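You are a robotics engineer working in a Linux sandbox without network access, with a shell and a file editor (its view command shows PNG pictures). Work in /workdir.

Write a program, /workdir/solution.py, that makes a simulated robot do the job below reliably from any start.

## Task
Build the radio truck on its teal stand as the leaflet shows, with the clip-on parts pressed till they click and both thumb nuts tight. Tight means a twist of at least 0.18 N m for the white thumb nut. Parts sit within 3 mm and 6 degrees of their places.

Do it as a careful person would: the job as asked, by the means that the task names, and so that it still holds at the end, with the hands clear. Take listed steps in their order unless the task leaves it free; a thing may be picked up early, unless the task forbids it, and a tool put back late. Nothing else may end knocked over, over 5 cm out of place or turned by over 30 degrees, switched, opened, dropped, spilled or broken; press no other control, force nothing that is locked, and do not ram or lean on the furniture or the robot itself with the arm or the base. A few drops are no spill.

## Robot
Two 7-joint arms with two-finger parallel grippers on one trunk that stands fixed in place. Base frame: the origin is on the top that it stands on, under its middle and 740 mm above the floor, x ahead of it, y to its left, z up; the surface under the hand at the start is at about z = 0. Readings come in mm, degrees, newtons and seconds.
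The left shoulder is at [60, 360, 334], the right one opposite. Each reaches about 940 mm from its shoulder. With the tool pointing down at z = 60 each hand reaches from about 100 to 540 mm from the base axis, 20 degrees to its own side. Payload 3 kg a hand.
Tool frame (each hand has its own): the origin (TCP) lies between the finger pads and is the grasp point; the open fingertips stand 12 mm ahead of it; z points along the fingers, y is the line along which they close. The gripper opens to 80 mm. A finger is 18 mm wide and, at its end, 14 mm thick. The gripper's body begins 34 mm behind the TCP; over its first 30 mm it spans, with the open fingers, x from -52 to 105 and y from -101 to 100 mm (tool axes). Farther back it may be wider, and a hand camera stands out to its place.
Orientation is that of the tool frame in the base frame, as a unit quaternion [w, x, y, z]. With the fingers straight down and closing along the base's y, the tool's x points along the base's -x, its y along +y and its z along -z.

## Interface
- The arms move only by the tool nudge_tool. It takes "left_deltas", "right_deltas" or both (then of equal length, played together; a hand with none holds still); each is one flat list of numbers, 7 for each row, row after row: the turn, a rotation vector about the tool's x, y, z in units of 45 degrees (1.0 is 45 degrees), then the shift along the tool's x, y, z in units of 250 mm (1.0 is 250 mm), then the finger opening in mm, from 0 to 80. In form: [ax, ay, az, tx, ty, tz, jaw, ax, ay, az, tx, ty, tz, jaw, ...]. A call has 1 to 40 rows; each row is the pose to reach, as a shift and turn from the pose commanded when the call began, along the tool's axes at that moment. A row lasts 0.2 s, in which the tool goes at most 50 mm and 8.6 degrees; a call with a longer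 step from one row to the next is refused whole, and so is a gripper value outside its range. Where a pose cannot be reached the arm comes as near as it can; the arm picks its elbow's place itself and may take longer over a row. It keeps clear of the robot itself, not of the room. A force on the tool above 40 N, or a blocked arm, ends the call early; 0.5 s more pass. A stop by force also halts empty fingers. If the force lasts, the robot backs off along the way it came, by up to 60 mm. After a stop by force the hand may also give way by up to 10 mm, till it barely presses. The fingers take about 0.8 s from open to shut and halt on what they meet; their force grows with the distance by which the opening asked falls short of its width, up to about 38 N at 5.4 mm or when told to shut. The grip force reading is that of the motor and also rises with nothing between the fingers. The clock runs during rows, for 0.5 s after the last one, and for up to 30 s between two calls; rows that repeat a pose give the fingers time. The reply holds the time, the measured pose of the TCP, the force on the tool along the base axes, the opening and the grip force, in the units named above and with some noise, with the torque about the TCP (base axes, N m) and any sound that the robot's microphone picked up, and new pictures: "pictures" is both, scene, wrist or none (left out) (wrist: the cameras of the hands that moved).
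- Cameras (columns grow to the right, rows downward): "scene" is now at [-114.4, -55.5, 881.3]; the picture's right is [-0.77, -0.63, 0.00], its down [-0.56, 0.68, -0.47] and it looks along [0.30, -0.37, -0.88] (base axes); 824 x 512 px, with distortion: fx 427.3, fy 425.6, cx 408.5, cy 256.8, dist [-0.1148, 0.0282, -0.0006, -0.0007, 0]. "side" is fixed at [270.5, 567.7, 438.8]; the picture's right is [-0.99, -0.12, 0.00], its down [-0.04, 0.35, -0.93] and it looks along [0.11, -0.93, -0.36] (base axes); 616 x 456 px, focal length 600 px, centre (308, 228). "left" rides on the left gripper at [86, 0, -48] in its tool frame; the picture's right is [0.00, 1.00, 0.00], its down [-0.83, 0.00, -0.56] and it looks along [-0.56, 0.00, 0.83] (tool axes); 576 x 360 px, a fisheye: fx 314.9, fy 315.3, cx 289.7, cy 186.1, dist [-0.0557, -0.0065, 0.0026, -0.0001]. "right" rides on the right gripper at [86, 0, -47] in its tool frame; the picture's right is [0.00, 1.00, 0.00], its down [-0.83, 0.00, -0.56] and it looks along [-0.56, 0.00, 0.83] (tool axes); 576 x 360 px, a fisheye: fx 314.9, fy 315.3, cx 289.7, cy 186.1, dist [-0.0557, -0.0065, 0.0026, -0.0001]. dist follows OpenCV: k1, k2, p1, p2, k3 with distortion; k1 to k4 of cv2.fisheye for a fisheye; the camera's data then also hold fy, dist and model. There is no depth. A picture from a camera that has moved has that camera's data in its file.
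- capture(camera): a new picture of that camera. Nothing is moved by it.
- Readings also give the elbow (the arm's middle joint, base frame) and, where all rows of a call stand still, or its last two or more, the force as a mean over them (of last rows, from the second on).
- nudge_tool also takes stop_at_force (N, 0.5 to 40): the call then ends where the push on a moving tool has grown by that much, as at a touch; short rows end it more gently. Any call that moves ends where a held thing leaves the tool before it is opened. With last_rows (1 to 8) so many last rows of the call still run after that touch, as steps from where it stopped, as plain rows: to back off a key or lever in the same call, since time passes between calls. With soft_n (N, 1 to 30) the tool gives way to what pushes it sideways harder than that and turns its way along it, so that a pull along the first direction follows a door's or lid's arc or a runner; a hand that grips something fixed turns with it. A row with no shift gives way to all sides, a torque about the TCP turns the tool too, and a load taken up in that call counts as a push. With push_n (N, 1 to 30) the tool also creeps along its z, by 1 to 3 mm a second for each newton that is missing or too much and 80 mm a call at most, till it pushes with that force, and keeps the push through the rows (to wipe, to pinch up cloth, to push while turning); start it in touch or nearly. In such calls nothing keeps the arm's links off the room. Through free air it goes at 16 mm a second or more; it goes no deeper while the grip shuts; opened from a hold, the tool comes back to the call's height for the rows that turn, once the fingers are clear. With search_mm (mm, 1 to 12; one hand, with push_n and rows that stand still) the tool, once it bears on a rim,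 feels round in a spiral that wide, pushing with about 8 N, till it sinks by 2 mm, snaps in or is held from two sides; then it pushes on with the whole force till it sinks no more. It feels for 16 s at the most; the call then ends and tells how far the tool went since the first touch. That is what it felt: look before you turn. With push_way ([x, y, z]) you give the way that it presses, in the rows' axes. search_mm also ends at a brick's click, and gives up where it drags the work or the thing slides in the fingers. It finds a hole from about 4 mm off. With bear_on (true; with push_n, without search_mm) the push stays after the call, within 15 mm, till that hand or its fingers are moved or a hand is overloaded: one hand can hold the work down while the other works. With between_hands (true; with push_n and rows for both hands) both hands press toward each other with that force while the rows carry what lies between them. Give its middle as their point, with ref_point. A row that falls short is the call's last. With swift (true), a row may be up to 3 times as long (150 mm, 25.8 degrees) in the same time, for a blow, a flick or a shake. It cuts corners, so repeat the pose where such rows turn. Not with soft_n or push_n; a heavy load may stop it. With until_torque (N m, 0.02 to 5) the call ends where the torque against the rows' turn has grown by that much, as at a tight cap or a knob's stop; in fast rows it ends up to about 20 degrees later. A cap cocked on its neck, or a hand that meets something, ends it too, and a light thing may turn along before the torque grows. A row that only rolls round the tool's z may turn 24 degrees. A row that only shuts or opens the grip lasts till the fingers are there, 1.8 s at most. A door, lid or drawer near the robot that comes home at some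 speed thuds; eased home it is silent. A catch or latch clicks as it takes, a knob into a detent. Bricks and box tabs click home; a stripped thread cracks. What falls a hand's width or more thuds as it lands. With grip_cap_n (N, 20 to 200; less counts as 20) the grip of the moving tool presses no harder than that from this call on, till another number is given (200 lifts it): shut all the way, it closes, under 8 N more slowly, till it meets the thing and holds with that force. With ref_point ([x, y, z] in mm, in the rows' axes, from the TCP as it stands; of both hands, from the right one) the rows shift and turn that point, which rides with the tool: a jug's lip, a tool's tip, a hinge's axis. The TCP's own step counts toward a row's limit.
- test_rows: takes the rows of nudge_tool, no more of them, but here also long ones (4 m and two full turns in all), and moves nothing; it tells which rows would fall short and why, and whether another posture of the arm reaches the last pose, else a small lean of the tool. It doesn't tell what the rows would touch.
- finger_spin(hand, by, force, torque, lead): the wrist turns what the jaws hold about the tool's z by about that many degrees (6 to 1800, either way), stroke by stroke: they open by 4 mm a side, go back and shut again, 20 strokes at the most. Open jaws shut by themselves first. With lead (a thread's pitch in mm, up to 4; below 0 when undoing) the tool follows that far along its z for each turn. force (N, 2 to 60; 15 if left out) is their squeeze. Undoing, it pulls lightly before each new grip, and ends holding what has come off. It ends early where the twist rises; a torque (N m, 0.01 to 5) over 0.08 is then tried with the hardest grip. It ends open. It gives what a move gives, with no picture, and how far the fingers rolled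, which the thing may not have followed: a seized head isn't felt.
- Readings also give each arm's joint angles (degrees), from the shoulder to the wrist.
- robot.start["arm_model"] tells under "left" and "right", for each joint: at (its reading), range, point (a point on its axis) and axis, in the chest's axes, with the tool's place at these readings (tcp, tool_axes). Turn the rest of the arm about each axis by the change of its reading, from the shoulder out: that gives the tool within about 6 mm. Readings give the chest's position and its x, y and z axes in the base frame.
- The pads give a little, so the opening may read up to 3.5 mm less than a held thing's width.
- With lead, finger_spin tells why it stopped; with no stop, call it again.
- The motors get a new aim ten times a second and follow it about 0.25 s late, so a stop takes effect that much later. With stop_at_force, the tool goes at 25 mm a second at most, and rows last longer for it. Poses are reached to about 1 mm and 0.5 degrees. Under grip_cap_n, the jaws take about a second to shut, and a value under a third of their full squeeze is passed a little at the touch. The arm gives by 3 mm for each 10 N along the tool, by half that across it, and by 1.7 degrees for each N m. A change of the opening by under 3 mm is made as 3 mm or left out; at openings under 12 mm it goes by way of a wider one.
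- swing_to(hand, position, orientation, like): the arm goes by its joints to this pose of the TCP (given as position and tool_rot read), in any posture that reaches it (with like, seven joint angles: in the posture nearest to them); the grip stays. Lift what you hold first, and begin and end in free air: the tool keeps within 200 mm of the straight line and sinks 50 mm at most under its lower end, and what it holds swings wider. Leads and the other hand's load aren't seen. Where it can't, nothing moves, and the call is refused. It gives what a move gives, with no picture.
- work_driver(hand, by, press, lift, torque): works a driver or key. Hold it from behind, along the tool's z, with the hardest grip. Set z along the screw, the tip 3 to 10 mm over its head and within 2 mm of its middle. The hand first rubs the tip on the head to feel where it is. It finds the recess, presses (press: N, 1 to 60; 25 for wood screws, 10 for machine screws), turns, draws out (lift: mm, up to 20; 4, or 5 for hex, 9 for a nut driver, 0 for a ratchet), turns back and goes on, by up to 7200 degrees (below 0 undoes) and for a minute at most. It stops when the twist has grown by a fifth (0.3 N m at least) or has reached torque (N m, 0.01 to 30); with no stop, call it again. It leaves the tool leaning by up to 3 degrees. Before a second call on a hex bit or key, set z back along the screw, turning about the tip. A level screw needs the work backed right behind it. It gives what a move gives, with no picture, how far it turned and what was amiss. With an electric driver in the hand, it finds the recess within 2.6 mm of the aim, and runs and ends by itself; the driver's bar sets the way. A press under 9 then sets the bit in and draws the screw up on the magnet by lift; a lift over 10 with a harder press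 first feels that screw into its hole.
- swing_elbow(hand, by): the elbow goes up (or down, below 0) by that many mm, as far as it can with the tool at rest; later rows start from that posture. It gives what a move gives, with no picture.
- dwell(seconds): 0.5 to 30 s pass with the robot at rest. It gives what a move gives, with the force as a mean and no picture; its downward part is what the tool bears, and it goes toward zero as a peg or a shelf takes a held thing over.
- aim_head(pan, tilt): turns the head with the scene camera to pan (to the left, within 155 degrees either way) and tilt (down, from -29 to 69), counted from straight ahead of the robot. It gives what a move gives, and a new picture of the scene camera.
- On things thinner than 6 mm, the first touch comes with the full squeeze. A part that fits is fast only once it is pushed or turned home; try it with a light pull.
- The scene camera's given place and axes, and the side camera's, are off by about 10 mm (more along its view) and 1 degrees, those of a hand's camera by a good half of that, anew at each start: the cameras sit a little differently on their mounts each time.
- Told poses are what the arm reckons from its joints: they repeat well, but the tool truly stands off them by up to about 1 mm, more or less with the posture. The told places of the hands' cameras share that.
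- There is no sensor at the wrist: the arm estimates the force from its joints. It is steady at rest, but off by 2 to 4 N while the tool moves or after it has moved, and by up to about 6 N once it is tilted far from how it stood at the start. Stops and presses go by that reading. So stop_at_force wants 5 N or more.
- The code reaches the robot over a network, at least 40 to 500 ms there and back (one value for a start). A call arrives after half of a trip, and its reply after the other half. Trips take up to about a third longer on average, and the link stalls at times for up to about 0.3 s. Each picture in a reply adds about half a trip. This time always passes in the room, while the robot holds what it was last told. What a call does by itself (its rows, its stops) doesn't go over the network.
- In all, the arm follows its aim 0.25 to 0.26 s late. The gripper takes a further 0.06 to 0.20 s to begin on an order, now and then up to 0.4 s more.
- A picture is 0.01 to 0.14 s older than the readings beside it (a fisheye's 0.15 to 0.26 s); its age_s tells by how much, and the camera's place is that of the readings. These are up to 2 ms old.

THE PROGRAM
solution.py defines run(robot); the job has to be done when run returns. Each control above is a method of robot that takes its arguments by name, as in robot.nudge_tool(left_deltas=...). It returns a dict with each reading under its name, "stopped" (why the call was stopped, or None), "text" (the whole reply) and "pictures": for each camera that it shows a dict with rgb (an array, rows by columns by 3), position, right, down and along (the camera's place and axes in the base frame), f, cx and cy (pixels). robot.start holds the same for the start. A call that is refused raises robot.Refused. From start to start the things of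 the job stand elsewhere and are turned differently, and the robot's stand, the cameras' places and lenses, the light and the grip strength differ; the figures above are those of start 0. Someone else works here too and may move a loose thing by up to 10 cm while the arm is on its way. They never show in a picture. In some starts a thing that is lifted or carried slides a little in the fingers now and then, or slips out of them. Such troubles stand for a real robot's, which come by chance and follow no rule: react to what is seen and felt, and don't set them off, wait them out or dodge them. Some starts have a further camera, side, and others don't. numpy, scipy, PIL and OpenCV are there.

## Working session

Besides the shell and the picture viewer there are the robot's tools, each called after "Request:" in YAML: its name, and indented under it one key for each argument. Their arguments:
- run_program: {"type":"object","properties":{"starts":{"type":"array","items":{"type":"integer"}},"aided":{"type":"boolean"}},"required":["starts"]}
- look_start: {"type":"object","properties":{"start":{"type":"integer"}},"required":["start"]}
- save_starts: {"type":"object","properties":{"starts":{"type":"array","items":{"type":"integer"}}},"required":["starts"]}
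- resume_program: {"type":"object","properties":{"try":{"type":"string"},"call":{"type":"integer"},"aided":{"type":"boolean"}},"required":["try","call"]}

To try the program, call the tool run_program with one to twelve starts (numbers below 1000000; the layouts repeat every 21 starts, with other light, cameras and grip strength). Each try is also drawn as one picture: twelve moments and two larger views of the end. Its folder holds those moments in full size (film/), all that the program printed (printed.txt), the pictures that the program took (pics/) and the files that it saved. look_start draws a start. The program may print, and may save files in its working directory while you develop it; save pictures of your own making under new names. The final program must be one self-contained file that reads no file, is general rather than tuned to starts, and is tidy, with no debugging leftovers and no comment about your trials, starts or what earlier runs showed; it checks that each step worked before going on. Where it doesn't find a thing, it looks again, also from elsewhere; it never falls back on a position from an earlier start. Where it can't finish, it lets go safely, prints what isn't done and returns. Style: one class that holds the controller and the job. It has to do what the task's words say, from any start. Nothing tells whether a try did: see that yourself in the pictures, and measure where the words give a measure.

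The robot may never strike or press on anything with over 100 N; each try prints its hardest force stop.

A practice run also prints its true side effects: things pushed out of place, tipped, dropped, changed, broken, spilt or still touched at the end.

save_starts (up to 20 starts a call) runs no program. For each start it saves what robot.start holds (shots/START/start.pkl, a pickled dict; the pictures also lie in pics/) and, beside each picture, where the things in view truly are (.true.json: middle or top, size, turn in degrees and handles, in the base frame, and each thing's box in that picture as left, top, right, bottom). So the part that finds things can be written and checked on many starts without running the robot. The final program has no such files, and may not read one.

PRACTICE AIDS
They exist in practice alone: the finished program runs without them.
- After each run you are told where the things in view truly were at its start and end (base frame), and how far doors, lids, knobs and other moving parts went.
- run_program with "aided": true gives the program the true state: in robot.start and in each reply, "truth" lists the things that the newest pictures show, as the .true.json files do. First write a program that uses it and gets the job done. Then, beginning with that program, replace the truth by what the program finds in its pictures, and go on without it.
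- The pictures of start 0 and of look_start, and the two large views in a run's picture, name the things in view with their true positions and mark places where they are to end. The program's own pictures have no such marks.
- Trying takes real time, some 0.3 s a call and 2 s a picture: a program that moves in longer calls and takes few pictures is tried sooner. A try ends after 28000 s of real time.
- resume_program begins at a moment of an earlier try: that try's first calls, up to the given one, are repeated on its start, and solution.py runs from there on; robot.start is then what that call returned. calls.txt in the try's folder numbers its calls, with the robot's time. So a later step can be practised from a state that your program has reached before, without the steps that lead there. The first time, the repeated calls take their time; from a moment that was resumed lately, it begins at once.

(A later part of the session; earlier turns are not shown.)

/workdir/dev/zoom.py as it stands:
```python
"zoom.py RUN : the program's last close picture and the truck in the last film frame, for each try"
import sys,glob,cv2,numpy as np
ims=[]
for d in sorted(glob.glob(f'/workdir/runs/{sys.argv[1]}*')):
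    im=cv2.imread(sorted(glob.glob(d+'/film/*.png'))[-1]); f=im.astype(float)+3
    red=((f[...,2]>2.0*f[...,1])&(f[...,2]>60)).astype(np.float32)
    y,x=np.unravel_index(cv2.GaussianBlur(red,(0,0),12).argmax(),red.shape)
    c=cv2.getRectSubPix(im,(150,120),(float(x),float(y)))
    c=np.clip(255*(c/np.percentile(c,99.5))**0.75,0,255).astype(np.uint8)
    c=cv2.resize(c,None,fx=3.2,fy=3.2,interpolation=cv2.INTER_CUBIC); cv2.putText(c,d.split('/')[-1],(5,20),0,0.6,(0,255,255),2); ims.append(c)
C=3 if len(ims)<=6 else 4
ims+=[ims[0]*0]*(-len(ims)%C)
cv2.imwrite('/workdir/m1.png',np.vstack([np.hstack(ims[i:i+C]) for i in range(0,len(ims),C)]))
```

Request:
run_program:
  starts: [164,165,166,168,169,181]

```text
start 164: the program ran to its end; ended at 2036 s after 927 calls; force stops 0; side effects: none; picture: runs/080_start164/film.png
truly, at the start (base frame, mm): truck chassis middle [201.0, -205.0, 33.0], turned -106.0 degrees; truck battery middle [448.0, -68.0, 9.0], turned -159.0 degrees; plain axle middle [207.0, 171.0, 27.0], turned -135.0 degrees; geared axle middle [387.0, 282.0, 27.0], turned -91.0 degrees; truck body middle [324.0, -279.0, 18.0], turned -88.0 degrees; spare wheel middle [322.0, 183.0, 9.0], turned -76.0 degrees; truck motor middle [478.0, 67.0, 10.0], turned 27.0 degrees; radio receiver middle [417.0, -325.0, 8.0], turned -146.0 degrees; truck bumper middle [477.0, 131.0, 7.0], turned 144.0 degrees; bull bar middle [205.0, -26.0, 13.0], turned 77.0 degrees; white thumb nut middle [107.0, 133.0, 7.0], turned -34.0 degrees; white thumb nut middle [408.0, 83.0, 7.0], turned -102.0 degrees; truck seat middle [409.0, -164.0, 17.0], turned 172.0 degrees; roll bar middle [428.0, 8.0, 6.0], turned -20.0 degrees; truck aerial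 middle [448.0, 187.0, 46.0], turned -70.0 degrees; exhaust stack middle [104.0, -10.0, 7.0], turned 6.0 degrees
truly, at the end (base frame, mm): truck chassis middle [325.0, 0.0, 67.0], turned -90.0 degrees; truck battery middle [326.0, 10.0, 51.0], turned -90.0 degrees; plain axle middle [325.0, -73.0, 53.0], turned 90.0 degrees; geared axle middle [326.0, 72.0, 53.0], turned -89.0 degrees; truck body middle [325.0, 1.0, 74.0], turned -90.0 degrees; spare wheel middle [326.0, 89.0, 79.0], turned -107.0 degrees; truck motor middle [328.0, 57.0, 52.0], turned -90.0 degrees; radio receiver middle [325.0, -37.0, 50.0], turned -90.0 degrees; truck bumper middle [325.0, 114.0, 49.0], turned -90.0 degrees; bull bar middle [326.0, -115.0, 62.0], turned -90.0 degrees; white thumb nut middle [325.0, 90.0, 95.0], turned -95.0 degrees; white thumb nut middle [325.0, -90.0, 95.0], turned 78.0 degrees; truck seat middle [325.0, 11.0, 91.0], turned -90.0 degrees; roll bar middle [326.0, 48.0, 100.0], turned 90.0 degrees; truck aerial middle [341.0, -53.0, 134.0], turned -54.0 degrees; exhaust stack middle [309.0, -53.0, 109.0], turned -47.0 degrees
The truck is built.

start 165: the program ran to its end; ended at 2411 s after 932 calls; force stops 0; side effects: none; picture: runs/080_start165/film.png
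truly, at the start (base frame, mm): truck chassis middle [140.0, -143.0, 33.0], turned 59.0 degrees; truck battery middle [390.0, 34.0, 9.0], turned -126.0 degrees; plain axle middle [311.0, 294.0, 27.0], turned -175.0 degrees; geared axle middle [165.0, 223.0, 27.0], turned 112.0 degrees; truck body middle [325.0, -344.0, 18.0], turned 79.0 degrees; spare wheel middle [376.0, 111.0, 9.0], turned -9.0 degrees; truck motor middle [412.0, 178.0, 10.0], turned 22.0 degrees; radio receiver middle [449.0, 62.0, 8.0], turned 133.0 degrees; truck bumper middle [474.0, -26.0, 7.0], turned 7.0 degrees; bull bar middle [453.0, -222.0, 20.0], turned -72.0 degrees; white thumb nut middle [302.0, 121.0, 7.0], turned 35.0 degrees; white thumb nut middle [270.0, -89.0, 7.0], turned -57.0 degrees; truck seat middle [416.0, -145.0, 17.0], turned -133.0 degrees; roll bar middle [457.0, 278.0, 6.0], turned -152.0 degrees; truck aerial middle [468.0, 164.0, 46.0], turned -76.0 degrees; exhaust stack middle [290.0, -143.0, 7.0], turned 18.0 degrees
truly, at the end (base frame, mm): truck chassis middle [325.0, 0.0, 67.0], turned -89.0 degrees; truck battery middle [325.0, 10.0, 51.0], turned 91.0 degrees; plain axle middle [326.0, -72.0, 53.0], turned -90.0 degrees; geared axle middle [325.0, 72.0, 53.0], turned -90.0 degrees; truck body middle [325.0, 2.0, 74.0], turned -90.0 degrees; spare wheel middle [324.0, 90.0, 79.0], turned -102.0 degrees; truck motor middle [327.0, 58.0, 52.0], turned -89.0 degrees; radio receiver middle [326.0, -37.0, 50.0], turned 91.0 degrees; truck bumper middle [324.0, 115.0, 49.0], turned -91.0 degrees; bull bar middle [326.0, -114.0, 62.0], turned -89.0 degrees; white thumb nut middle [324.0, 90.0, 95.0], turned -114.0 degrees; white thumb nut middle [326.0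, -90.0, 95.0], turned 79.0 degrees; truck seat middle [325.0, 12.0, 91.0], turned -89.0 degrees; roll bar middle [324.0, 49.0, 100.0], turned 91.0 degrees; truck aerial middle [341.0, -52.0, 134.0], turned 166.0 degrees; exhaust stack middle [309.0, -52.0, 109.0], turned -71.0 degrees
The truck is built.

start 166: the program ran to its end; ended at 2195 s after 963 calls; force stops 1, the hardest at 40 N; side effects: none; picture: runs/080_start166/film.png
truly, at the start (base frame, mm): truck chassis middle [101.0, -175.0, 33.0], turned -44.0 degrees; truck battery middle [550.0, 240.0, 9.0], turned -133.0 degrees; plain axle middle [285.0, 256.0, 27.0], turned -86.0 degrees; geared axle middle [121.0, 116.0, 27.0], turned -153.0 degrees; truck body middle [314.0, -388.0, 18.0], turned -65.0 degrees; spare wheel middle [402.0, 190.0, 9.0], turned 25.0 degrees; truck motor middle [259.0, -79.0, 10.0], turned -171.0 degrees; radio receiver middle [207.0, 137.0, 8.0], turned 101.0 degrees; truck bumper middle [327.0, 110.0, 7.0], turned -118.0 degrees; bull bar middle [183.0, -27.0, 13.0], turned 4.0 degrees; white thumb nut middle [355.0, -117.0, 7.0], turned 112.0 degrees; white thumb nut middle [449.0, -126.0, 7.0], turned -55.0 degrees; truck seat middle [459.0, -319.0, 17.0], turned -52.0 degrees; roll bar middle [427.0, 12.0, 6.0], turned -128.0 degrees; truck aerial middle [384.0, 87.0, 46.0], turned -116.0 degrees; exhaust stack middle [194.0, 263.0, 7.0], turned -89.0 degrees
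truly, at the end (base frame, mm): truck chassis middle [325.0, 0.0, 67.0], turned -90.0 degrees; truck battery middle [325.0, 10.0, 51.0], turned 90.0 degrees; plain axle middle [324.0, -72.0, 53.0], turned -91.0 degrees; geared axle middle [326.0, 72.0, 53.0], turned -90.0 degrees; truck body middle [324.0, 1.0, 74.0], turned -90.0 degrees; spare wheel middle [325.0, 89.0, 79.0], turned 10.0 degrees; truck motor middle [329.0, 58.0, 52.0], turned -90.0 degrees; radio receiver middle [325.0, -37.0, 50.0], turned 90.0 degrees; truck bumper middle [326.0, 115.0, 49.0], turned -91.0 degrees; bull bar middle [324.0, -114.0, 62.0], turned -90.0 degrees; white thumb nut middle [326.0, 90.0, 95.0], turned -52.0 degrees; white thumb nut middle [324.0, -90.0, 95.0], turned -98.0 degrees; truck seat middle [325.0, 11.0, 91.0], turned -90.0 degrees; roll bar middle [325.0, 48.0, 100.0], turned 89.0 degrees; truck aerial middle [340.0, -53.0, 134.0], turned -87.0 degrees; exhaust stack middle [308.0, -53.0, 109.0], turned -94.0 degrees
The truck is built.

start 168: the program ran to its end; ended at 2773 s after 1249 calls; force stops 0; side effects: none; picture: runs/080_start168/film.png
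truly, at the start (base frame, mm): truck chassis middle [148.0, -654.0, 33.0], turned 62.0 degrees; truck battery middle [476.0, -225.0, 9.0], turned 69.0 degrees; plain axle middle [259.0, -236.0, 28.0], turned 0.0 degrees; geared axle middle [355.0, -148.0, 27.0], turned -10.0 degrees; truck body middle [342.0, -565.0, 18.0], turned -103.0 degrees; spare wheel middle [494.0, 17.0, 9.0], turned 78.0 degrees; truck motor middle [412.0, -339.0, 10.0], turned 166.0 degrees; radio receiver middle [279.0, -414.0, 8.0], turned -80.0 degrees; truck bumper middle [398.0, -400.0, 7.0], turned 92.0 degrees; bull bar middle [620.0, -656.0, 13.0], turned -31.0 degrees; white thumb nut middle [200.0, -397.0, 7.0], turned 59.0 degrees; white thumb nut middle [465.0, -383.0, 7.0], turned -6.0 degrees; truck seat middle [534.0, -621.0, 17.0], turned -95.0 degrees; roll bar middle [397.0, -16.0, 6.0], turned -97.0 degrees; truck aerial middle [433.0, -158.0, 46.0], turned -67.0 degrees; exhaust stack middle [230.0, -150.0, 7.0], turned 173.0 degrees
truly, at the end (base frame, mm): truck chassis middle [325.0, -300.0, 67.0], turned -90.0 degrees; truck battery middle [325.0, -290.0, 51.0], turned -90.0 degrees; plain axle middle [325.0, -372.0, 53.0], turned -89.0 degrees; geared axle middle [326.0, -228.0, 53.0], turned -90.0 degrees; truck body middle [325.0, -299.0, 74.0], turned -90.0 degrees; spare wheel middle [325.0, -211.0, 79.0], turned -175.0 degrees; truck motor middle [328.0, -242.0, 52.0], turned -90.0 degrees; radio receiver middle [325.0, -337.0, 50.0], turned -90.0 degrees; truck bumper middle [325.0, -185.0, 49.0], turned -90.0 degrees; bull bar middle [326.0, -414.0, 62.0], turned -90.0 degrees; white thumb nut middle [325.0, -210.0, 95.0], turned -62.0 degrees;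 white thumb nut middle [325.0, -390.0, 95.0], turned 67.0 degrees; truck seat middle [325.0, -289.0, 91.0], turned -90.0 degrees; roll bar middle [325.0, -252.0, 100.0], turned 91.0 degrees; truck aerial middle [341.0, -353.0, 134.0], turned -6.0 degrees; exhaust stack middle [309.0, -353.0, 109.0], turned -33.0 degrees
The truck is built.

start 169: the program ran to its end; ended at 2118 s after 1009 calls; force stops 0; side effects: none; picture: runs/080_start169/film.png
truly, at the start (base frame, mm): truck chassis middle [195.0, -251.0, 33.0], turned 110.0 degrees; truck battery middle [469.0, 296.0, 9.0], turned -65.0 degrees; plain axle middle [124.0, 156.0, 27.0], turned -150.0 degrees; geared axle middle [359.0, 279.0, 27.0], turned -130.0 degrees; truck body middle [342.0, -358.0, 18.0], turned 83.0 degrees; spare wheel middle [403.0, 153.0, 9.0], turned -148.0 degrees; truck motor middle [425.0, 62.0, 10.0], turned 23.0 degrees; radio receiver middle [214.0, 17.0, 8.0], turned 114.0 degrees; truck bumper middle [328.0, -166.0, 7.0], turned -1.0 degrees; bull bar middle [434.0, -66.0, 13.0], turned -112.0 degrees; white thumb nut middle [402.0, -2.0, 7.0], turned 54.0 degrees; white thumb nut middle [182.0, -33.0, 7.0], turned -31.0 degrees; truck seat middle [243.0, -70.0, 17.0], turned -95.0 degrees; roll bar middle [219.0, 302.0, 6.0], turned 157.0 degrees; truck aerial middle [469.0, 158.0, 46.0], turned -107.0 degrees; exhaust stack middle [295.0, 126.0, 7.0], turned 124.0 degrees
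truly, at the end (base frame, mm): truck chassis middle [325.0, 1.0, 67.0], turned -89.0 degrees; truck battery middle [325.0, 10.0, 51.0], turned 90.0 degrees; plain axle middle [325.0, -71.0, 53.0], turned -90.0 degrees; geared axle middle [324.0, 72.0, 53.0], turned -90.0 degrees; truck body middle [325.0, 2.0, 74.0], turned -90.0 degrees; spare wheel middle [325.0, 90.0, 79.0], turned -106.0 degrees; truck motor middle [328.0, 58.0, 52.0], turned -89.0 degrees; radio receiver middle [326.0, -36.0, 50.0], turned 91.0 degrees; truck bumper middle [324.0, 115.0, 49.0], turned -89.0 degrees; bull bar middle [326.0, -114.0, 62.0], turned -90.0 degrees; white thumb nut middle [326.0, -89.0, 95.0], turned 97.0 degrees; white thumb nut middle [324.0, 91.0, 95.0], turned 91.0 degrees; truck seat middle [325.0, 12.0, 91.0], turned -89.0 degrees; roll bar middle [325.0, 49.0, 100.0], turned 91.0 degrees; truck aerial middle [341.0, -52.0, 134.0], turned 58.0 degrees; exhaust stack middle [309.0, -53.0, 109.0], turned -48.0 degrees
The truck is built.

start 181: the program ran to its end; ended at 2107 s after 961 calls; force stops 0; side effects: none; picture: runs/080_start181/film.png
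truly, at the start (base frame, mm): truck chassis middle [231.0, -328.0, 33.0], turned -91.0 degrees; truck battery middle [422.0, -165.0, 9.0], turned 53.0 degrees; plain axle middle [438.0, 19.0, 27.0], turned -91.0 degrees; geared axle middle [111.0, 129.0, 27.0], turned -174.0 degrees; truck body middle [335.0, -428.0, 18.0], turned -97.0 degrees; spare wheel middle [236.0, -23.0, 9.0], turned -18.0 degrees; truck motor middle [412.0, 107.0, 10.0], turned -92.0 degrees; radio receiver middle [65.0, -210.0, 8.0], turned -11.0 degrees; truck bumper middle [474.0, -283.0, 7.0], turned 168.0 degrees; bull bar middle [614.0, -447.0, 13.0], turned 132.0 degrees; white thumb nut middle [481.0, -116.0, 7.0], turned 28.0 degrees; white thumb nut middle [335.0, 66.0, 7.0], turned -137.0 degrees; truck seat middle [133.0, -242.0, 17.0], turned -156.0 degrees; roll bar middle [348.0, 168.0, 6.0], turned -6.0 degrees; truck aerial middle [454.0, 156.0, 46.0], turned -88.0 degrees; exhaust stack middle [276.0, 108.0, 7.0], turned 142.0 degrees
truly, at the end (base frame, mm): truck chassis middle [325.0, -100.0, 67.0], turned -90.0 degrees; truck battery middle [326.0, -89.0, 51.0], turned 90.0 degrees; plain axle middle [325.0, -172.0, 53.0], turned -90.0 degrees; geared axle middle [326.0, -27.0, 53.0], turned -90.0 degrees; truck body middle [326.0, -98.0, 74.0], turned -90.0 degrees; spare wheel middle [326.0, -10.0, 79.0], turned -76.0 degrees; truck motor middle [328.0, -42.0, 52.0], turned -89.0 degrees; radio receiver middle [325.0, -137.0, 50.0], turned -90.0 degrees; truck bumper middle [325.0, 15.0, 49.0], turned -89.0 degrees; bull bar middle [326.0, -214.0, 62.0], turned -90.0 degrees; white thumb nut middle [326.0, -190.0, 95.0], turned 117.0 degrees; white thumb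 nut middle [325.0, -10.0, 95.0], turned -151.0 degrees; truck seat middle [326.0, -88.0, 91.0], turned -89.0 degrees; roll bar middle [326.0, -51.0, 100.0], turned 90.0 degrees; truck aerial middle [342.0, -152.0, 134.0], turned -179.0 degrees; exhaust stack middle [310.0, -152.0, 109.0], turned -83.0 degrees
The truck is built.
```

```bash
cd /workdir; ./py dev/zoom.py 080; for d in runs/080*; do echo $d; cat $d/printed.txt | cut -c1-150 | head -5; done; grep -a -i "twist\|torque\|spin" runs/080_start164/calls.txt | head -8 | cut -c1-220
```

```text
runs/080_start164
The truck is built.
runs/080_start165
The truck is built.
runs/080_start166
The truck is built.
runs/080_start168
The truck is built.
runs/080_start169
The truck is built.
runs/080_start181
The truck is built.
661 1302.3 s finger_spin
664 1356.7 s finger_spin
667 1410.6 s finger_spin
670 1424.7 s finger_spin
707 1530.6 s finger_spin
710 1581.9 s finger_spin
713 1635.0 s finger_spin
716 1650.7 s finger_spin
```

View /workdir/m1.png

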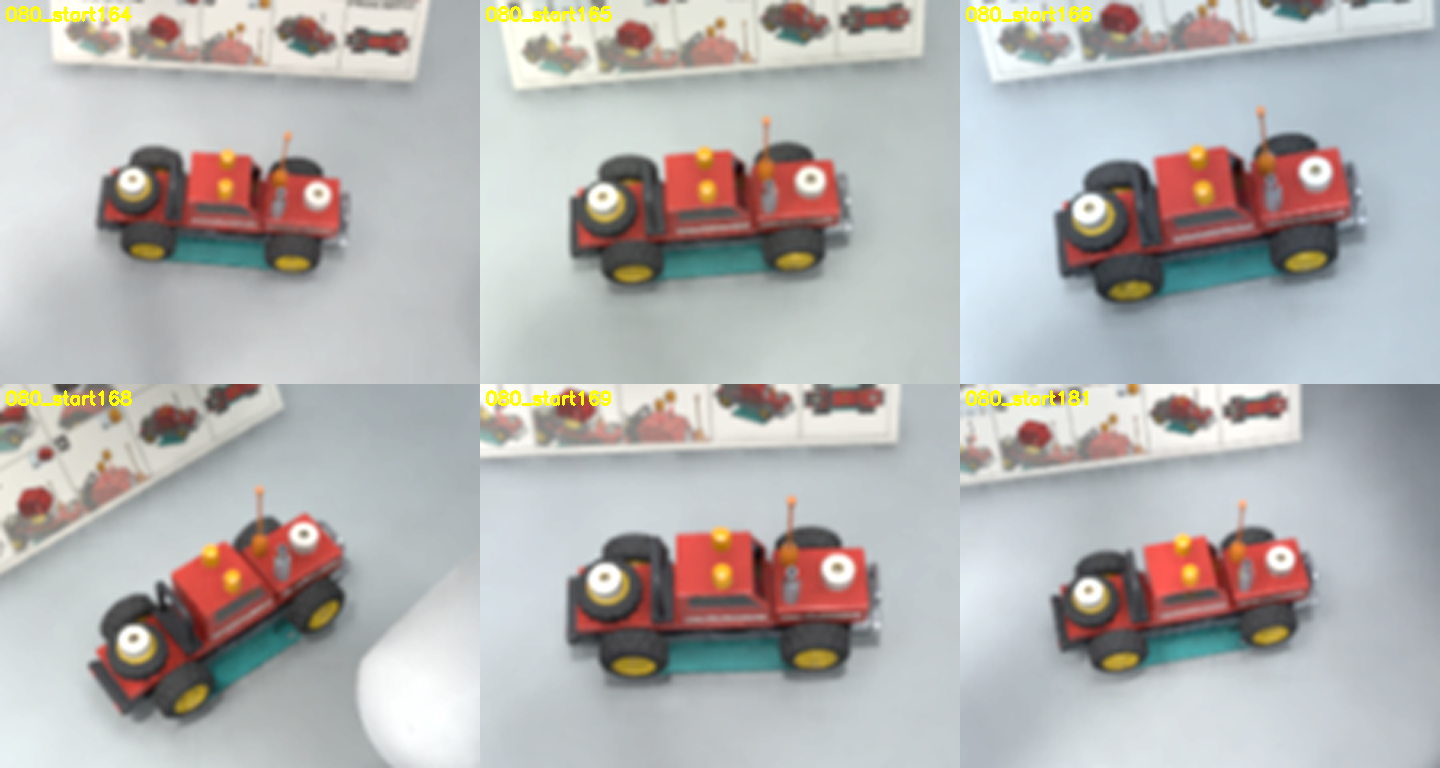

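```bash
cd /workdir; sed -n 1,30p solution.py; grep -n "def plan_drag" -A32 solution.py | cut -c1-170; grep -n -i "note(\|trial\|debug\|start 0\|open(\|pickle\|truth\|__import__" solution.py | head; grep -n "^class\|print(" solution.py | cut -c1-160
```

```text
"""Builds the radio truck on its stand. Lengths are in mm, angles in degrees, forces in N."""
from functools import lru_cache
from itertools import islice, product
from types import SimpleNamespace as Record

import cv2
import numpy as np
from numpy.linalg import inv, norm
from scipy.optimize import least_squares
from scipy.sparse.csgraph import dijkstra
from scipy.spatial import ConvexHull, cKDTree
from scipy.spatial.distance import cdist
from scipy.spatial.transform import Rotation


# ---------------------------------------------------------------- frames and solids

def shift(x=0.0, y=0.0, z=0.0):
    frame = np.eye(4)
    frame[:3, 3] = x, y, z
    return frame


def twist(vector):
    """The frame for a shift and a rotation vector."""
    frame = shift(*vector[:3])
    frame[:3, :3] = cv2.Rodrigues(np.radians(np.array(vector[3:6], float)))[0]
    return frame


2258:    def plan_drag(self, part):
2259-        """How a hand can draw a part that it can't pick up along the table to where it has more room; or None."""
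2260-        skin, centre = apply(part.frame, part.shape.skin), apply(part.frame, part.shape.centre) * [1, 1, 0]
2261-        steps = spins("z", 24)[:, None, :3, 0] * np.arange(0, 153, 8)[:, None]
2262-        frames, swept = np.array([[shift(*step) for step in line] for line in steps]), steps[:, :, None] + thinned_points(skin, 5)
2263-        tree = cKDTree(np.vstack([apply(frame, shape.skin) for shape, frame in self.things(part)]))
2264-        gaps = np.minimum(tree.query(swept)[0], depths(self.fixtures, swept.reshape(-1, 3)).min(1).reshape(swept.shape[:3])).min(2)
2265-        spots = (centre + steps)[..., :2].reshape(-1, 2)
2266-        costs = self.spot_costs(part, spots, (shift(*-centre) @ part.frame)[None])[0].reshape(gaps.shape)
2267-        relief, found = make_relief(self.things(part), self.fixtures, spots), []
2268-        for plan in islice(self.fingerholds(part), 12):
2269-            free = np.isfinite(room_costs(relief, frames @ plan.goal, plan.opening, TOUCHING, skew=1)[0]) & (gaps > min(gaps[0, 0] - 1, 5))
2270-            measure = self.gauge(plan.arm, None, True, PARK)
2271-            for line, fine in zip(frames, free):
2272-                joints, miss = follow(plan.arm.chain, plan.posture, line @ plan.goal)
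2273-                fine &= (miss < 0.5) & (np.minimum(*measure(joints)) > 6)
2274-            free[:, 0] = True
2275-            gains = (costs[0, 0] - costs) * np.cumprod(free, 1)
2276-            plan.step = frames.reshape(-1, 4, 4)[gains.argmax()]
2277-            found += [(plan.cost / 4 - gains.max(), plan)] * bool(gains.max() > 0.08)
2278-            if len(found) == 4:
2279-                break
2280-        return min(found, key=lambda pair: pair[0])[1] if found else None
2281-
2282-    def truck_distance(self, part):
2283-        """How far the part lies from the outline of the finished truck."""
2284-        points = abs(apply(inv(self.stand.frame) @ part.frame, part.shape.skin)[:, :2]) - [128, 54]
2285-        return norm(np.maximum(points, 0), axis=1).min()
2286-
2287-    # ------------------------------------------------------------ taking and leaving parts
2288-
2289-    def still_fits(self, part, plan, goal):
2290-        """Whether the planned way down still serves if it leads to this goal."""
606:def imprint(view, shape, frame, others):
920:def footprint(chart, shape, frame, margin):
998:            busy &= ~footprint(chart, shape, frame, 3)
999:            stack[:, :, RIM:-RIM, RIM:-RIM] *= ~footprint(chart, shape, frame, 1)
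1016:            busy &= ~footprint(chart, shape, frame, 6)
1017:            stack[:, :, RIM:-RIM, RIM:-RIM] *= ~footprint(chart, shape, frame, 2)
1459:class TruckBuilder:
1971:        part.marks = imprint(view, part.shape, view.tool @ inv(part.grip), self.truck())
2326:        part.marks = imprint(part.gripped, part.shape, arm.aim @ inv(part.grip), self.truck())
2716:            print(slip)
2770:            print(f"The work had to stop: {error!r}")
2780:        print("Not fitted: " + ", ".join(missing) if missing else "The truck is built.")
```

Request:
run_program:
  starts: [170,171,172,180,183,184]

```text
start 170: the program ran to its end; ended at 2025 s after 878 calls; force stops 0; side effects: none; picture: runs/081_start170/film.png
truly, at the start (base frame, mm): truck chassis middle [126.0, -189.0, 33.0], turned 5.0 degrees; truck battery middle [526.0, -225.0, 9.0], turned 148.0 degrees; plain axle middle [311.0, 117.0, 28.0], turned -99.0 degrees; geared axle middle [242.0, 260.0, 27.0], turned 122.0 degrees; truck body middle [424.0, -343.0, 18.0], turned 0.0 degrees; spare wheel middle [465.0, 85.0, 9.0], turned 72.0 degrees; truck motor middle [427.0, -35.0, 10.0], turned 27.0 degrees; radio receiver middle [398.0, -188.0, 8.0], turned -156.0 degrees; truck bumper middle [458.0, -137.0, 7.0], turned 147.0 degrees; bull bar middle [457.0, -266.0, 13.0], turned -177.0 degrees; white thumb nut middle [461.0, 17.0, 7.0], turned -81.0 degrees; white thumb nut middle [193.0, -30.0, 7.0], turned 180.0 degrees; truck seat middle [332.0, -238.0, 17.0], turned 17.0 degrees; roll bar middle [449.0, 278.0, 6.0], turned -80.0 degrees; truck aerial middle [363.0, 211.0, 46.0], turned -54.0 degrees; exhaust stack middle [276.0, -9.0, 7.0], turned 168.0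 degrees
truly, at the end (base frame, mm): truck chassis middle [325.0, 0.0, 67.0], turned -90.0 degrees; truck battery middle [325.0, 10.0, 51.0], turned 90.0 degrees; plain axle middle [325.0, -72.0, 53.0], turned 90.0 degrees; geared axle middle [326.0, 72.0, 53.0], turned -90.0 degrees; truck body middle [325.0, 1.0, 74.0], turned -90.0 degrees; spare wheel middle [325.0, 89.0, 79.0], turned 133.0 degrees; truck motor middle [328.0, 57.0, 52.0], turned -90.0 degrees; radio receiver middle [325.0, -37.0, 50.0], turned 90.0 degrees; truck bumper middle [325.0, 114.0, 49.0], turned -90.0 degrees; bull bar middle [325.0, -115.0, 62.0], turned -90.0 degrees; white thumb nut middle [325.0, -90.0, 95.0], turned 172.0 degrees; white thumb nut middle [325.0, 90.0, 95.0], turned -180.0 degrees; truck seat middle [325.0, 11.0, 91.0], turned -89.0 degrees; roll bar middle [325.0, 48.0, 100.0], turned 90.0 degrees; truck aerial middle [341.0, -53.0, 134.0], turned -113.0 degrees; exhaust stack middle [309.0, -53.0, 109.0], turned 154.0 degrees
The bull bar slipped out of the fingers.
The truck is built.

start 171: the program ran to its end; ended at 2992 s after 1264 calls; force stops 0; side effects: none; picture: runs/081_start171/film.png
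truly, at the start (base frame, mm): truck chassis middle [255.0, -206.0, 33.0], turned 89.0 degrees; truck battery middle [454.0, -134.0, 9.0], turned 172.0 degrees; plain axle middle [510.0, 281.0, 27.0], turned 166.0 degrees; geared axle middle [220.0, 255.0, 27.0], turned 111.0 degrees; truck body middle [352.0, -249.0, 18.0], turned -96.0 degrees; spare wheel middle [393.0, 221.0, 9.0], turned 73.0 degrees; truck motor middle [87.0, 35.0, 10.0], turned -165.0 degrees; radio receiver middle [471.0, 98.0, 8.0], turned -148.0 degrees; truck bumper middle [488.0, -226.0, 7.0], turned 163.0 degrees; bull bar middle [422.0, -440.0, 13.0], turned 18.0 degrees; white thumb nut middle [113.0, -71.0, 7.0], turned -133.0 degrees; white thumb nut middle [388.0, 154.0, 7.0], turned 152.0 degrees; truck seat middle [339.0, -95.0, 17.0], turned 25.0 degrees; roll bar middle [452.0, -49.0, 6.0], turned -119.0 degrees; truck aerial middle [359.0, 88.0, 46.0], turned -95.0 degrees; exhaust stack middle [112.0, -168.0, 7.0], turned -55.0 degrees
truly, at the end (base frame, mm): truck chassis middle [325.0, 0.0, 67.0], turned -90.0 degrees; truck battery middle [325.0, 10.0, 51.0], turned 90.0 degrees; plain axle middle [325.0, -72.0, 53.0], turned 90.0 degrees; geared axle middle [325.0, 72.0, 53.0], turned -89.0 degrees; truck body middle [326.0, 1.0, 74.0], turned -90.0 degrees; spare wheel middle [326.0, 89.0, 79.0], turned 59.0 degrees; truck motor middle [328.0, 58.0, 52.0], turned -89.0 degrees; radio receiver middle [325.0, -37.0, 50.0], turned -89.0 degrees; truck bumper middle [326.0, 115.0, 49.0], turned -90.0 degrees; bull bar middle [325.0, -114.0, 62.0], turned -90.0 degrees; white thumb nut middle [325.0, -90.0, 95.0], turned -91.0 degrees; white thumb nut middle [325.0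, 90.0, 95.0], turned 168.0 degrees; truck seat middle [326.0, 11.0, 91.0], turned -90.0 degrees; roll bar middle [326.0, 48.0, 100.0], turned 90.0 degrees; truck aerial middle [341.0, -53.0, 134.0], turned -81.0 degrees; exhaust stack middle [309.0, -52.0, 109.0], turned -43.0 degrees
The truck is built.

start 172: the program ran to its end; ended at 2273 s after 988 calls; force stops 0; side effects: none; picture: runs/081_start172/film.png
truly, at the start (base frame, mm): truck chassis middle [166.0, -658.0, 33.0], turned 180.0 degrees; truck battery middle [265.0, -238.0, 9.0], turned -78.0 degrees; plain axle middle [115.0, -195.0, 27.0], turned -36.0 degrees; geared axle middle [153.0, -10.0, 27.0], turned -86.0 degrees; truck body middle [353.0, -592.0, 18.0], turned -88.0 degrees; spare wheel middle [356.0, -143.0, 9.0], turned -108.0 degrees; truck motor middle [311.0, -420.0, 10.0], turned 145.0 degrees; radio receiver middle [461.0, -269.0, 8.0], turned -38.0 degrees; truck bumper middle [436.0, -674.0, 7.0], turned 105.0 degrees; bull bar middle [455.0, -364.0, 13.0], turned 163.0 degrees; white thumb nut middle [267.0, -120.0, 7.0], turned 158.0 degrees; white thumb nut middle [178.0, -295.0, 7.0], turned -82.0 degrees; truck seat middle [392.0, -400.0, 17.0], turned -166.0 degrees; roll bar middle [269.0, -336.0, 9.0], turned 155.0 degrees; truck aerial middle [395.0, -39.0, 46.0], turned -95.0 degrees; exhaust stack middle [256.0, 3.0, 7.0], turned -177.0 degrees
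truly, at the end (base frame, mm): truck chassis middle [325.0, -300.0, 67.0], turned -90.0 degrees; truck battery middle [325.0, -291.0, 51.0], turned -90.0 degrees; plain axle middle [324.0, -372.0, 53.0], turned -90.0 degrees; geared axle middle [325.0, -229.0, 53.0], turned -90.0 degrees; truck body middle [326.0, -299.0, 74.0], turned -90.0 degrees; spare wheel middle [326.0, -211.0, 79.0], turned -94.0 degrees; truck motor middle [329.0, -243.0, 52.0], turned -90.0 degrees; radio receiver middle [325.0, -337.0, 50.0], turned -91.0 degrees; truck bumper middle [326.0, -186.0, 49.0], turned -90.0 degrees; bull bar middle [325.0, -415.0, 62.0], turned -90.0 degrees; white thumb nut middle [326.0, -210.0, 95.0], turned 157.0 degrees; white thumb nut middle [325.0, -390.0, 95.0], turned -101.0 degrees; truck seat middle [326.0, -289.0, 91.0], turned -90.0 degrees; roll bar middle [326.0, -252.0, 100.0], turned 90.0 degrees; truck aerial middle [341.0, -354.0, 134.0], turned -154.0 degrees; exhaust stack middle [309.0, -353.0, 109.0], turned -38.0 degrees
The truck is built.

start 180: the program ran to its end; ended at 2080 s after 886 calls; force stops 0; side effects: none; picture: runs/081_start180/film.png
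truly, at the start (base frame, mm): truck chassis middle [240.0, -313.0, 33.0], turned 82.0 degrees; truck battery middle [497.0, 334.0, 9.0], turned 21.0 degrees; plain axle middle [152.0, 119.0, 27.0], turned -77.0 degrees; geared axle middle [375.0, 235.0, 27.0], turned 4.0 degrees; truck body middle [335.0, -289.0, 18.0], turned -90.0 degrees; spare wheel middle [413.0, 118.0, 9.0], turned 69.0 degrees; truck motor middle [422.0, 17.0, 10.0], turned 97.0 degrees; radio receiver middle [489.0, -186.0, 8.0], turned -170.0 degrees; truck bumper middle [276.0, 153.0, 7.0], turned 166.0 degrees; bull bar middle [82.0, -176.0, 13.0], turned -137.0 degrees; white thumb nut middle [134.0, 18.0, 7.0], turned -29.0 degrees; white thumb nut middle [174.0, -104.0, 7.0], turned 88.0 degrees; truck seat middle [226.0, -125.0, 17.0], turned 104.0 degrees; roll bar middle [437.0, -57.0, 6.0], turned 62.0 degrees; truck aerial middle [470.0, 227.0, 46.0], turned -68.0 degrees; exhaust stack middle [239.0, -28.0, 7.0], turned -141.0 degrees
truly, at the end (base frame, mm): truck chassis middle [325.0, 0.0, 67.0], turned -91.0 degrees; truck battery middle [325.0, 10.0, 51.0], turned -91.0 degrees; plain axle middle [324.0, -72.0, 53.0], turned -91.0 degrees; geared axle middle [326.0, 72.0, 53.0], turned -91.0 degrees; truck body middle [326.0, 1.0, 74.0], turned -91.0 degrees; spare wheel middle [327.0, 89.0, 79.0], turned 70.0 degrees; truck motor middle [329.0, 57.0, 52.0], turned -90.0 degrees; radio receiver middle [325.0, -37.0, 50.0], turned -91.0 degrees; truck bumper middle [326.0, 114.0, 49.0], turned -91.0 degrees; bull bar middle [324.0, -115.0, 62.0], turned -90.0 degrees; white thumb nut middle [326.0, 90.0, 95.0], turned 46.0 degrees; white thumb nut middle [324.0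, -90.0, 95.0], turned 118.0 degrees; truck seat middle [326.0, 11.0, 91.0], turned -91.0 degrees; roll bar middle [326.0, 48.0, 100.0], turned 89.0 degrees; truck aerial middle [341.0, -53.0, 134.0], turned -126.0 degrees; exhaust stack middle [309.0, -53.0, 109.0], turned -53.0 degrees
The truck is built.

start 183: the program ran to its end; ended at 1912 s after 776 calls; force stops 0; side effects: none; picture: runs/081_start183/film.png
truly, at the start (base frame, mm): truck chassis middle [235.0, -394.0, 33.0], turned -91.0 degrees; truck battery middle [442.0, -383.0, 9.0], turned 1.0 degrees; plain axle middle [243.0, 163.0, 27.0], turned 0.0 degrees; geared axle middle [453.0, 249.0, 27.0], turned -36.0 degrees; truck body middle [335.0, -339.0, 18.0], turned -90.0 degrees; spare wheel middle [318.0, 102.0, 9.0], turned 2.0 degrees; truck motor middle [92.0, 189.0, 10.0], turned -112.0 degrees; radio receiver middle [242.0, -89.0, 8.0], turned 121.0 degrees; truck bumper middle [424.0, -43.0, 7.0], turned 64.0 degrees; bull bar middle [312.0, -177.0, 13.0], turned 92.0 degrees; white thumb nut middle [58.0, -142.0, 7.0], turned -18.0 degrees; white thumb nut middle [253.0, 23.0, 7.0], turned -78.0 degrees; truck seat middle [506.0, -240.0, 17.0], turned -176.0 degrees; roll bar middle [163.0, 154.0, 6.0], turned 170.0 degrees; truck aerial middle [417.0, 46.0, 46.0], turned -54.0 degrees; exhaust stack middle [426.0, -114.0, 7.0], turned -44.0 degrees
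truly, at the end (base frame, mm): truck chassis middle [325.0, -50.0, 67.0], turned -91.0 degrees; truck battery middle [325.0, -40.0, 51.0], turned -90.0 degrees; plain axle middle [325.0, -122.0, 53.0], turned -91.0 degrees; geared axle middle [326.0, 22.0, 53.0], turned -91.0 degrees; truck body middle [325.0, -49.0, 74.0], turned -91.0 degrees; spare wheel middle [326.0, 39.0, 79.0], turned 151.0 degrees; truck motor middle [329.0, 7.0, 52.0], turned -90.0 degrees; radio receiver middle [325.0, -87.0, 50.0], turned 89.0 degrees; truck bumper middle [326.0, 64.0, 49.0], turned -91.0 degrees; bull bar middle [324.0, -165.0, 62.0], turned -90.0 degrees; white thumb nut middle [324.0, -140.0, 95.0], turned 160.0 degrees; white thumb nut middle [326.0, 40.0, 95.0], turned -91.0 degrees; truck seat middle [325.0, -39.0, 91.0], turned -91.0 degrees; roll bar middle [326.0, -2.0, 100.0], turned 90.0 degrees; truck aerial middle [430.0, -283.0, 46.0], turned -115.0 degrees; exhaust stack middle [426.0, -114.0, 7.0], turned -44.0 degrees
Not fitted: exhaust, aerial, cab, beacon, beacon

start 184: the program ran to its end; ended at 4499 s after 2173 calls; force stops 0; side effects: none; picture: runs/081_start184/film.png
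truly, at the start (base frame, mm): truck chassis middle [238.0, -389.0, 33.0], turned 88.0 degrees; truck battery middle [118.0, -103.0, 9.0], turned -162.0 degrees; plain axle middle [305.0, -81.0, 27.0], turned 23.0 degrees; geared axle middle [118.0, 87.0, 27.0], turned 61.0 degrees; truck body middle [382.0, -440.0, 18.0], turned -108.0 degrees; spare wheel middle [228.0, 32.0, 9.0], turned 92.0 degrees; truck motor middle [405.0, -109.0, 10.0], turned -127.0 degrees; radio receiver middle [153.0, -275.0, 8.0], turned 81.0 degrees; truck bumper middle [94.0, -213.0, 7.0], turned -130.0 degrees; bull bar middle [156.0, -521.0, 13.0], turned 27.0 degrees; white thumb nut middle [293.0, 63.0, 7.0], turned -112.0 degrees; white thumb nut middle [469.0, -173.0, 7.0], turned 52.0 degrees; truck seat middle [464.0, -285.0, 17.0], turned 129.0 degrees; roll bar middle [440.0, 52.0, 6.0], turned -141.0 degrees; truck aerial middle [368.0, 78.0, 46.0], turned -85.0 degrees; exhaust stack middle [379.0, -281.0, 7.0], turned -121.0 degrees
truly, at the end (base frame, mm): truck chassis middle [316.0, -195.0, 71.0], turned -111.0 degrees; truck battery middle [320.0, -187.0, 54.0], turned 69.0 degrees; plain axle middle [290.0, -263.0, 64.0], turned -112.0 degrees; geared axle middle [343.0, -130.0, 50.0], turned -112.0 degrees; truck body middle [317.0, -193.0, 78.0], turned -111.0 degrees; spare wheel middle [349.0, -110.0, 74.0], turned -134.0 degrees; truck motor middle [340.0, -144.0, 51.0], turned -111.0 degrees; radio receiver middle [303.0, -231.0, 58.0], turned 68.0 degrees; truck bumper middle [357.0, -91.0, 42.0], turned -112.0 degrees; bull bar middle [275.0, -302.0, 77.0], turned -111.0 degrees; white thumb nut middle [313.0, -106.0, 86.0], turned 152.0 degrees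; white thumb nut middle [469.0, -173.0, 7.0], turned 52.0 degrees; truck seat middle [430.0, -28.0, 17.0], turned 0.0 degrees; roll bar middle [429.0, -389.0, 6.0], turned -120.0 degrees; truck aerial middle [368.0, 78.0, 46.0], turned -85.0 degrees; exhaust stack middle [428.0, 106.0, 7.0], turned -152.0 degrees
Not fitted: chassis, battery, geared axle, plain axle, body, spare wheel, nut, nut, roll bar, seat, exhaust, aerial, cab, beacon, beacon
```

```bash
cd /workdir; ./py dev/zoom.py 081; cp m1.png m2.png; cat dev/pics.py; tail -150 runs/081_start183/calls.txt | awk '{print $1,$2,$4}' | awk '{printf "%s:%s ", $1,substr($3,1,5)}'; echo; ls runs/081_start183/pics | tail -60 | tr '\n' ' '; echo; grep -a -n "finger_spin" runs/081_start184/calls.txt | head -20 | tr '\n' ';'
```

```text
"pics.py RUN n,n,.. : raw pictures -> m1.png"
import sys,cv2,glob,os,numpy as np
from sv import sheet
ims=[]
for n in sys.argv[2].split(','):
    for f in sorted(glob.glob(f'/workdir/runs/{sys.argv[1]}/pics/{int(n):03d}_*.png')):
        im=cv2.imread(f); im=np.clip(255*(im/np.percentile(im,99.5))**0.7,0,255).astype(np.uint8); im=cv2.resize(im,(576,360))
        cv2.putText(im,n,(3,14),0,0.5,(0,255,255),1); ims.append(im)
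sheet(ims,min(int(os.environ.get('C',3)),len(ims)),'/workdir/m1.png')
626:nudge 627:finge 628:nudge 629:nudge 630:finge 631:nudge 632:nudge 633:finge 634:nudge 635:nudge 636:nudge 637:nudge 638:swing 639:swing 640:swing 641:swing 642:nudge 643:nudge 644:nudge 645:nudge 646:nudge 647:nudge 648:nudge 649:nudge 650:swing 651:nudge 652:nudge 653:nudge 654:nudge 655:nudge 656:nudge 657:nudge 658:nudge 659:nudge 660:nudge 661:swing 662:nudge 663:nudge 664:nudge 665:nudge 666:nudge 667:nudge 668:nudge 669:nudge 670:finge 671:nudge 672:nudge 673:finge 674:nudge 675:nudge 676:finge 677:nudge 678:nudge 679:finge 680:nudge 681:nudge 682:nudge 683:nudge 684:swing 685:swing 686:nudge 687:swing 688:nudge 689:nudge 690:nudge 691:nudge 692:nudge 693:nudge 694:nudge 695:nudge 696:nudge 697:nudge 698:nudge 699:nudge 700:nudge 701:nudge 702:nudge 703:nudge 704:nudge 705:nudge 706:nudge 707:nudge 708:nudge 709:nudge 710:nudge 711:nudge 712:nudge 713:nudge 714:nudge 715:nudge 716:nudge 717:nudge 718:nudge 719:nudge 720:nudge 721:nudge 722:nudge 723:nudge 724:nudge 725:swing 726:nudge 727:nudge 728:nudge 729:nudge 730:nudge 731:nudge 732:nudge 733:nudge 734:swing 735:swing 736:nudge 737:nudge 738:nudge 739:nudge 740:nudge 741:nudge 742:nudge 743:nudge 744:nudge 745:nudge 746:nudge 747:nudge 748:nudge 749:swing 750:swing 751:swing 752:nudge 753:nudge 754:nudge 755:nudge 756:nudge 757:nudge 758:nudge 759:nudge 760:swing 761:nudge 762:nudge 763:nudge 764:nudge 765:nudge 766:nudge 767:nudge 768:nudge 769:nudge 770:nudge 771:nudge 772:nudge 773:nudge 774:swing 775:swing 
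704_left.json 704_left.png 706_left.json 706_left.png 708_left.json 708_left.png 713_left.json 713_left.png 715_left.json 715_left.png 718_left.json 718_left.png 723_left.json 723_left.png 725_left.json 725_left.png 727_left.json 727_left.png 730_left.json 730_left.png 746_left.json 746_left.png 751_right.json 751_right.png 753_right.json 753_right.png 756_right.json 756_right.png 774_right.json 774_right.png 776_right.json 776_right.png 779_right.json 779_right.png 783_right.json 783_right.png 790_right.json 790_right.png 792_right.json 792_right.png 795_right.json 795_right.png 800_right.json 800_right.png 802_right.json 802_right.png 804_right.json 804_right.png 816_right.json 816_right.png 818_right.json 818_right.png 822_right.json 822_right.png 826_right.json 826_right.png 828_right.json 828_right.png 830_right.json 830_right.png 
669:669 1398.1 s finger_spin;
```

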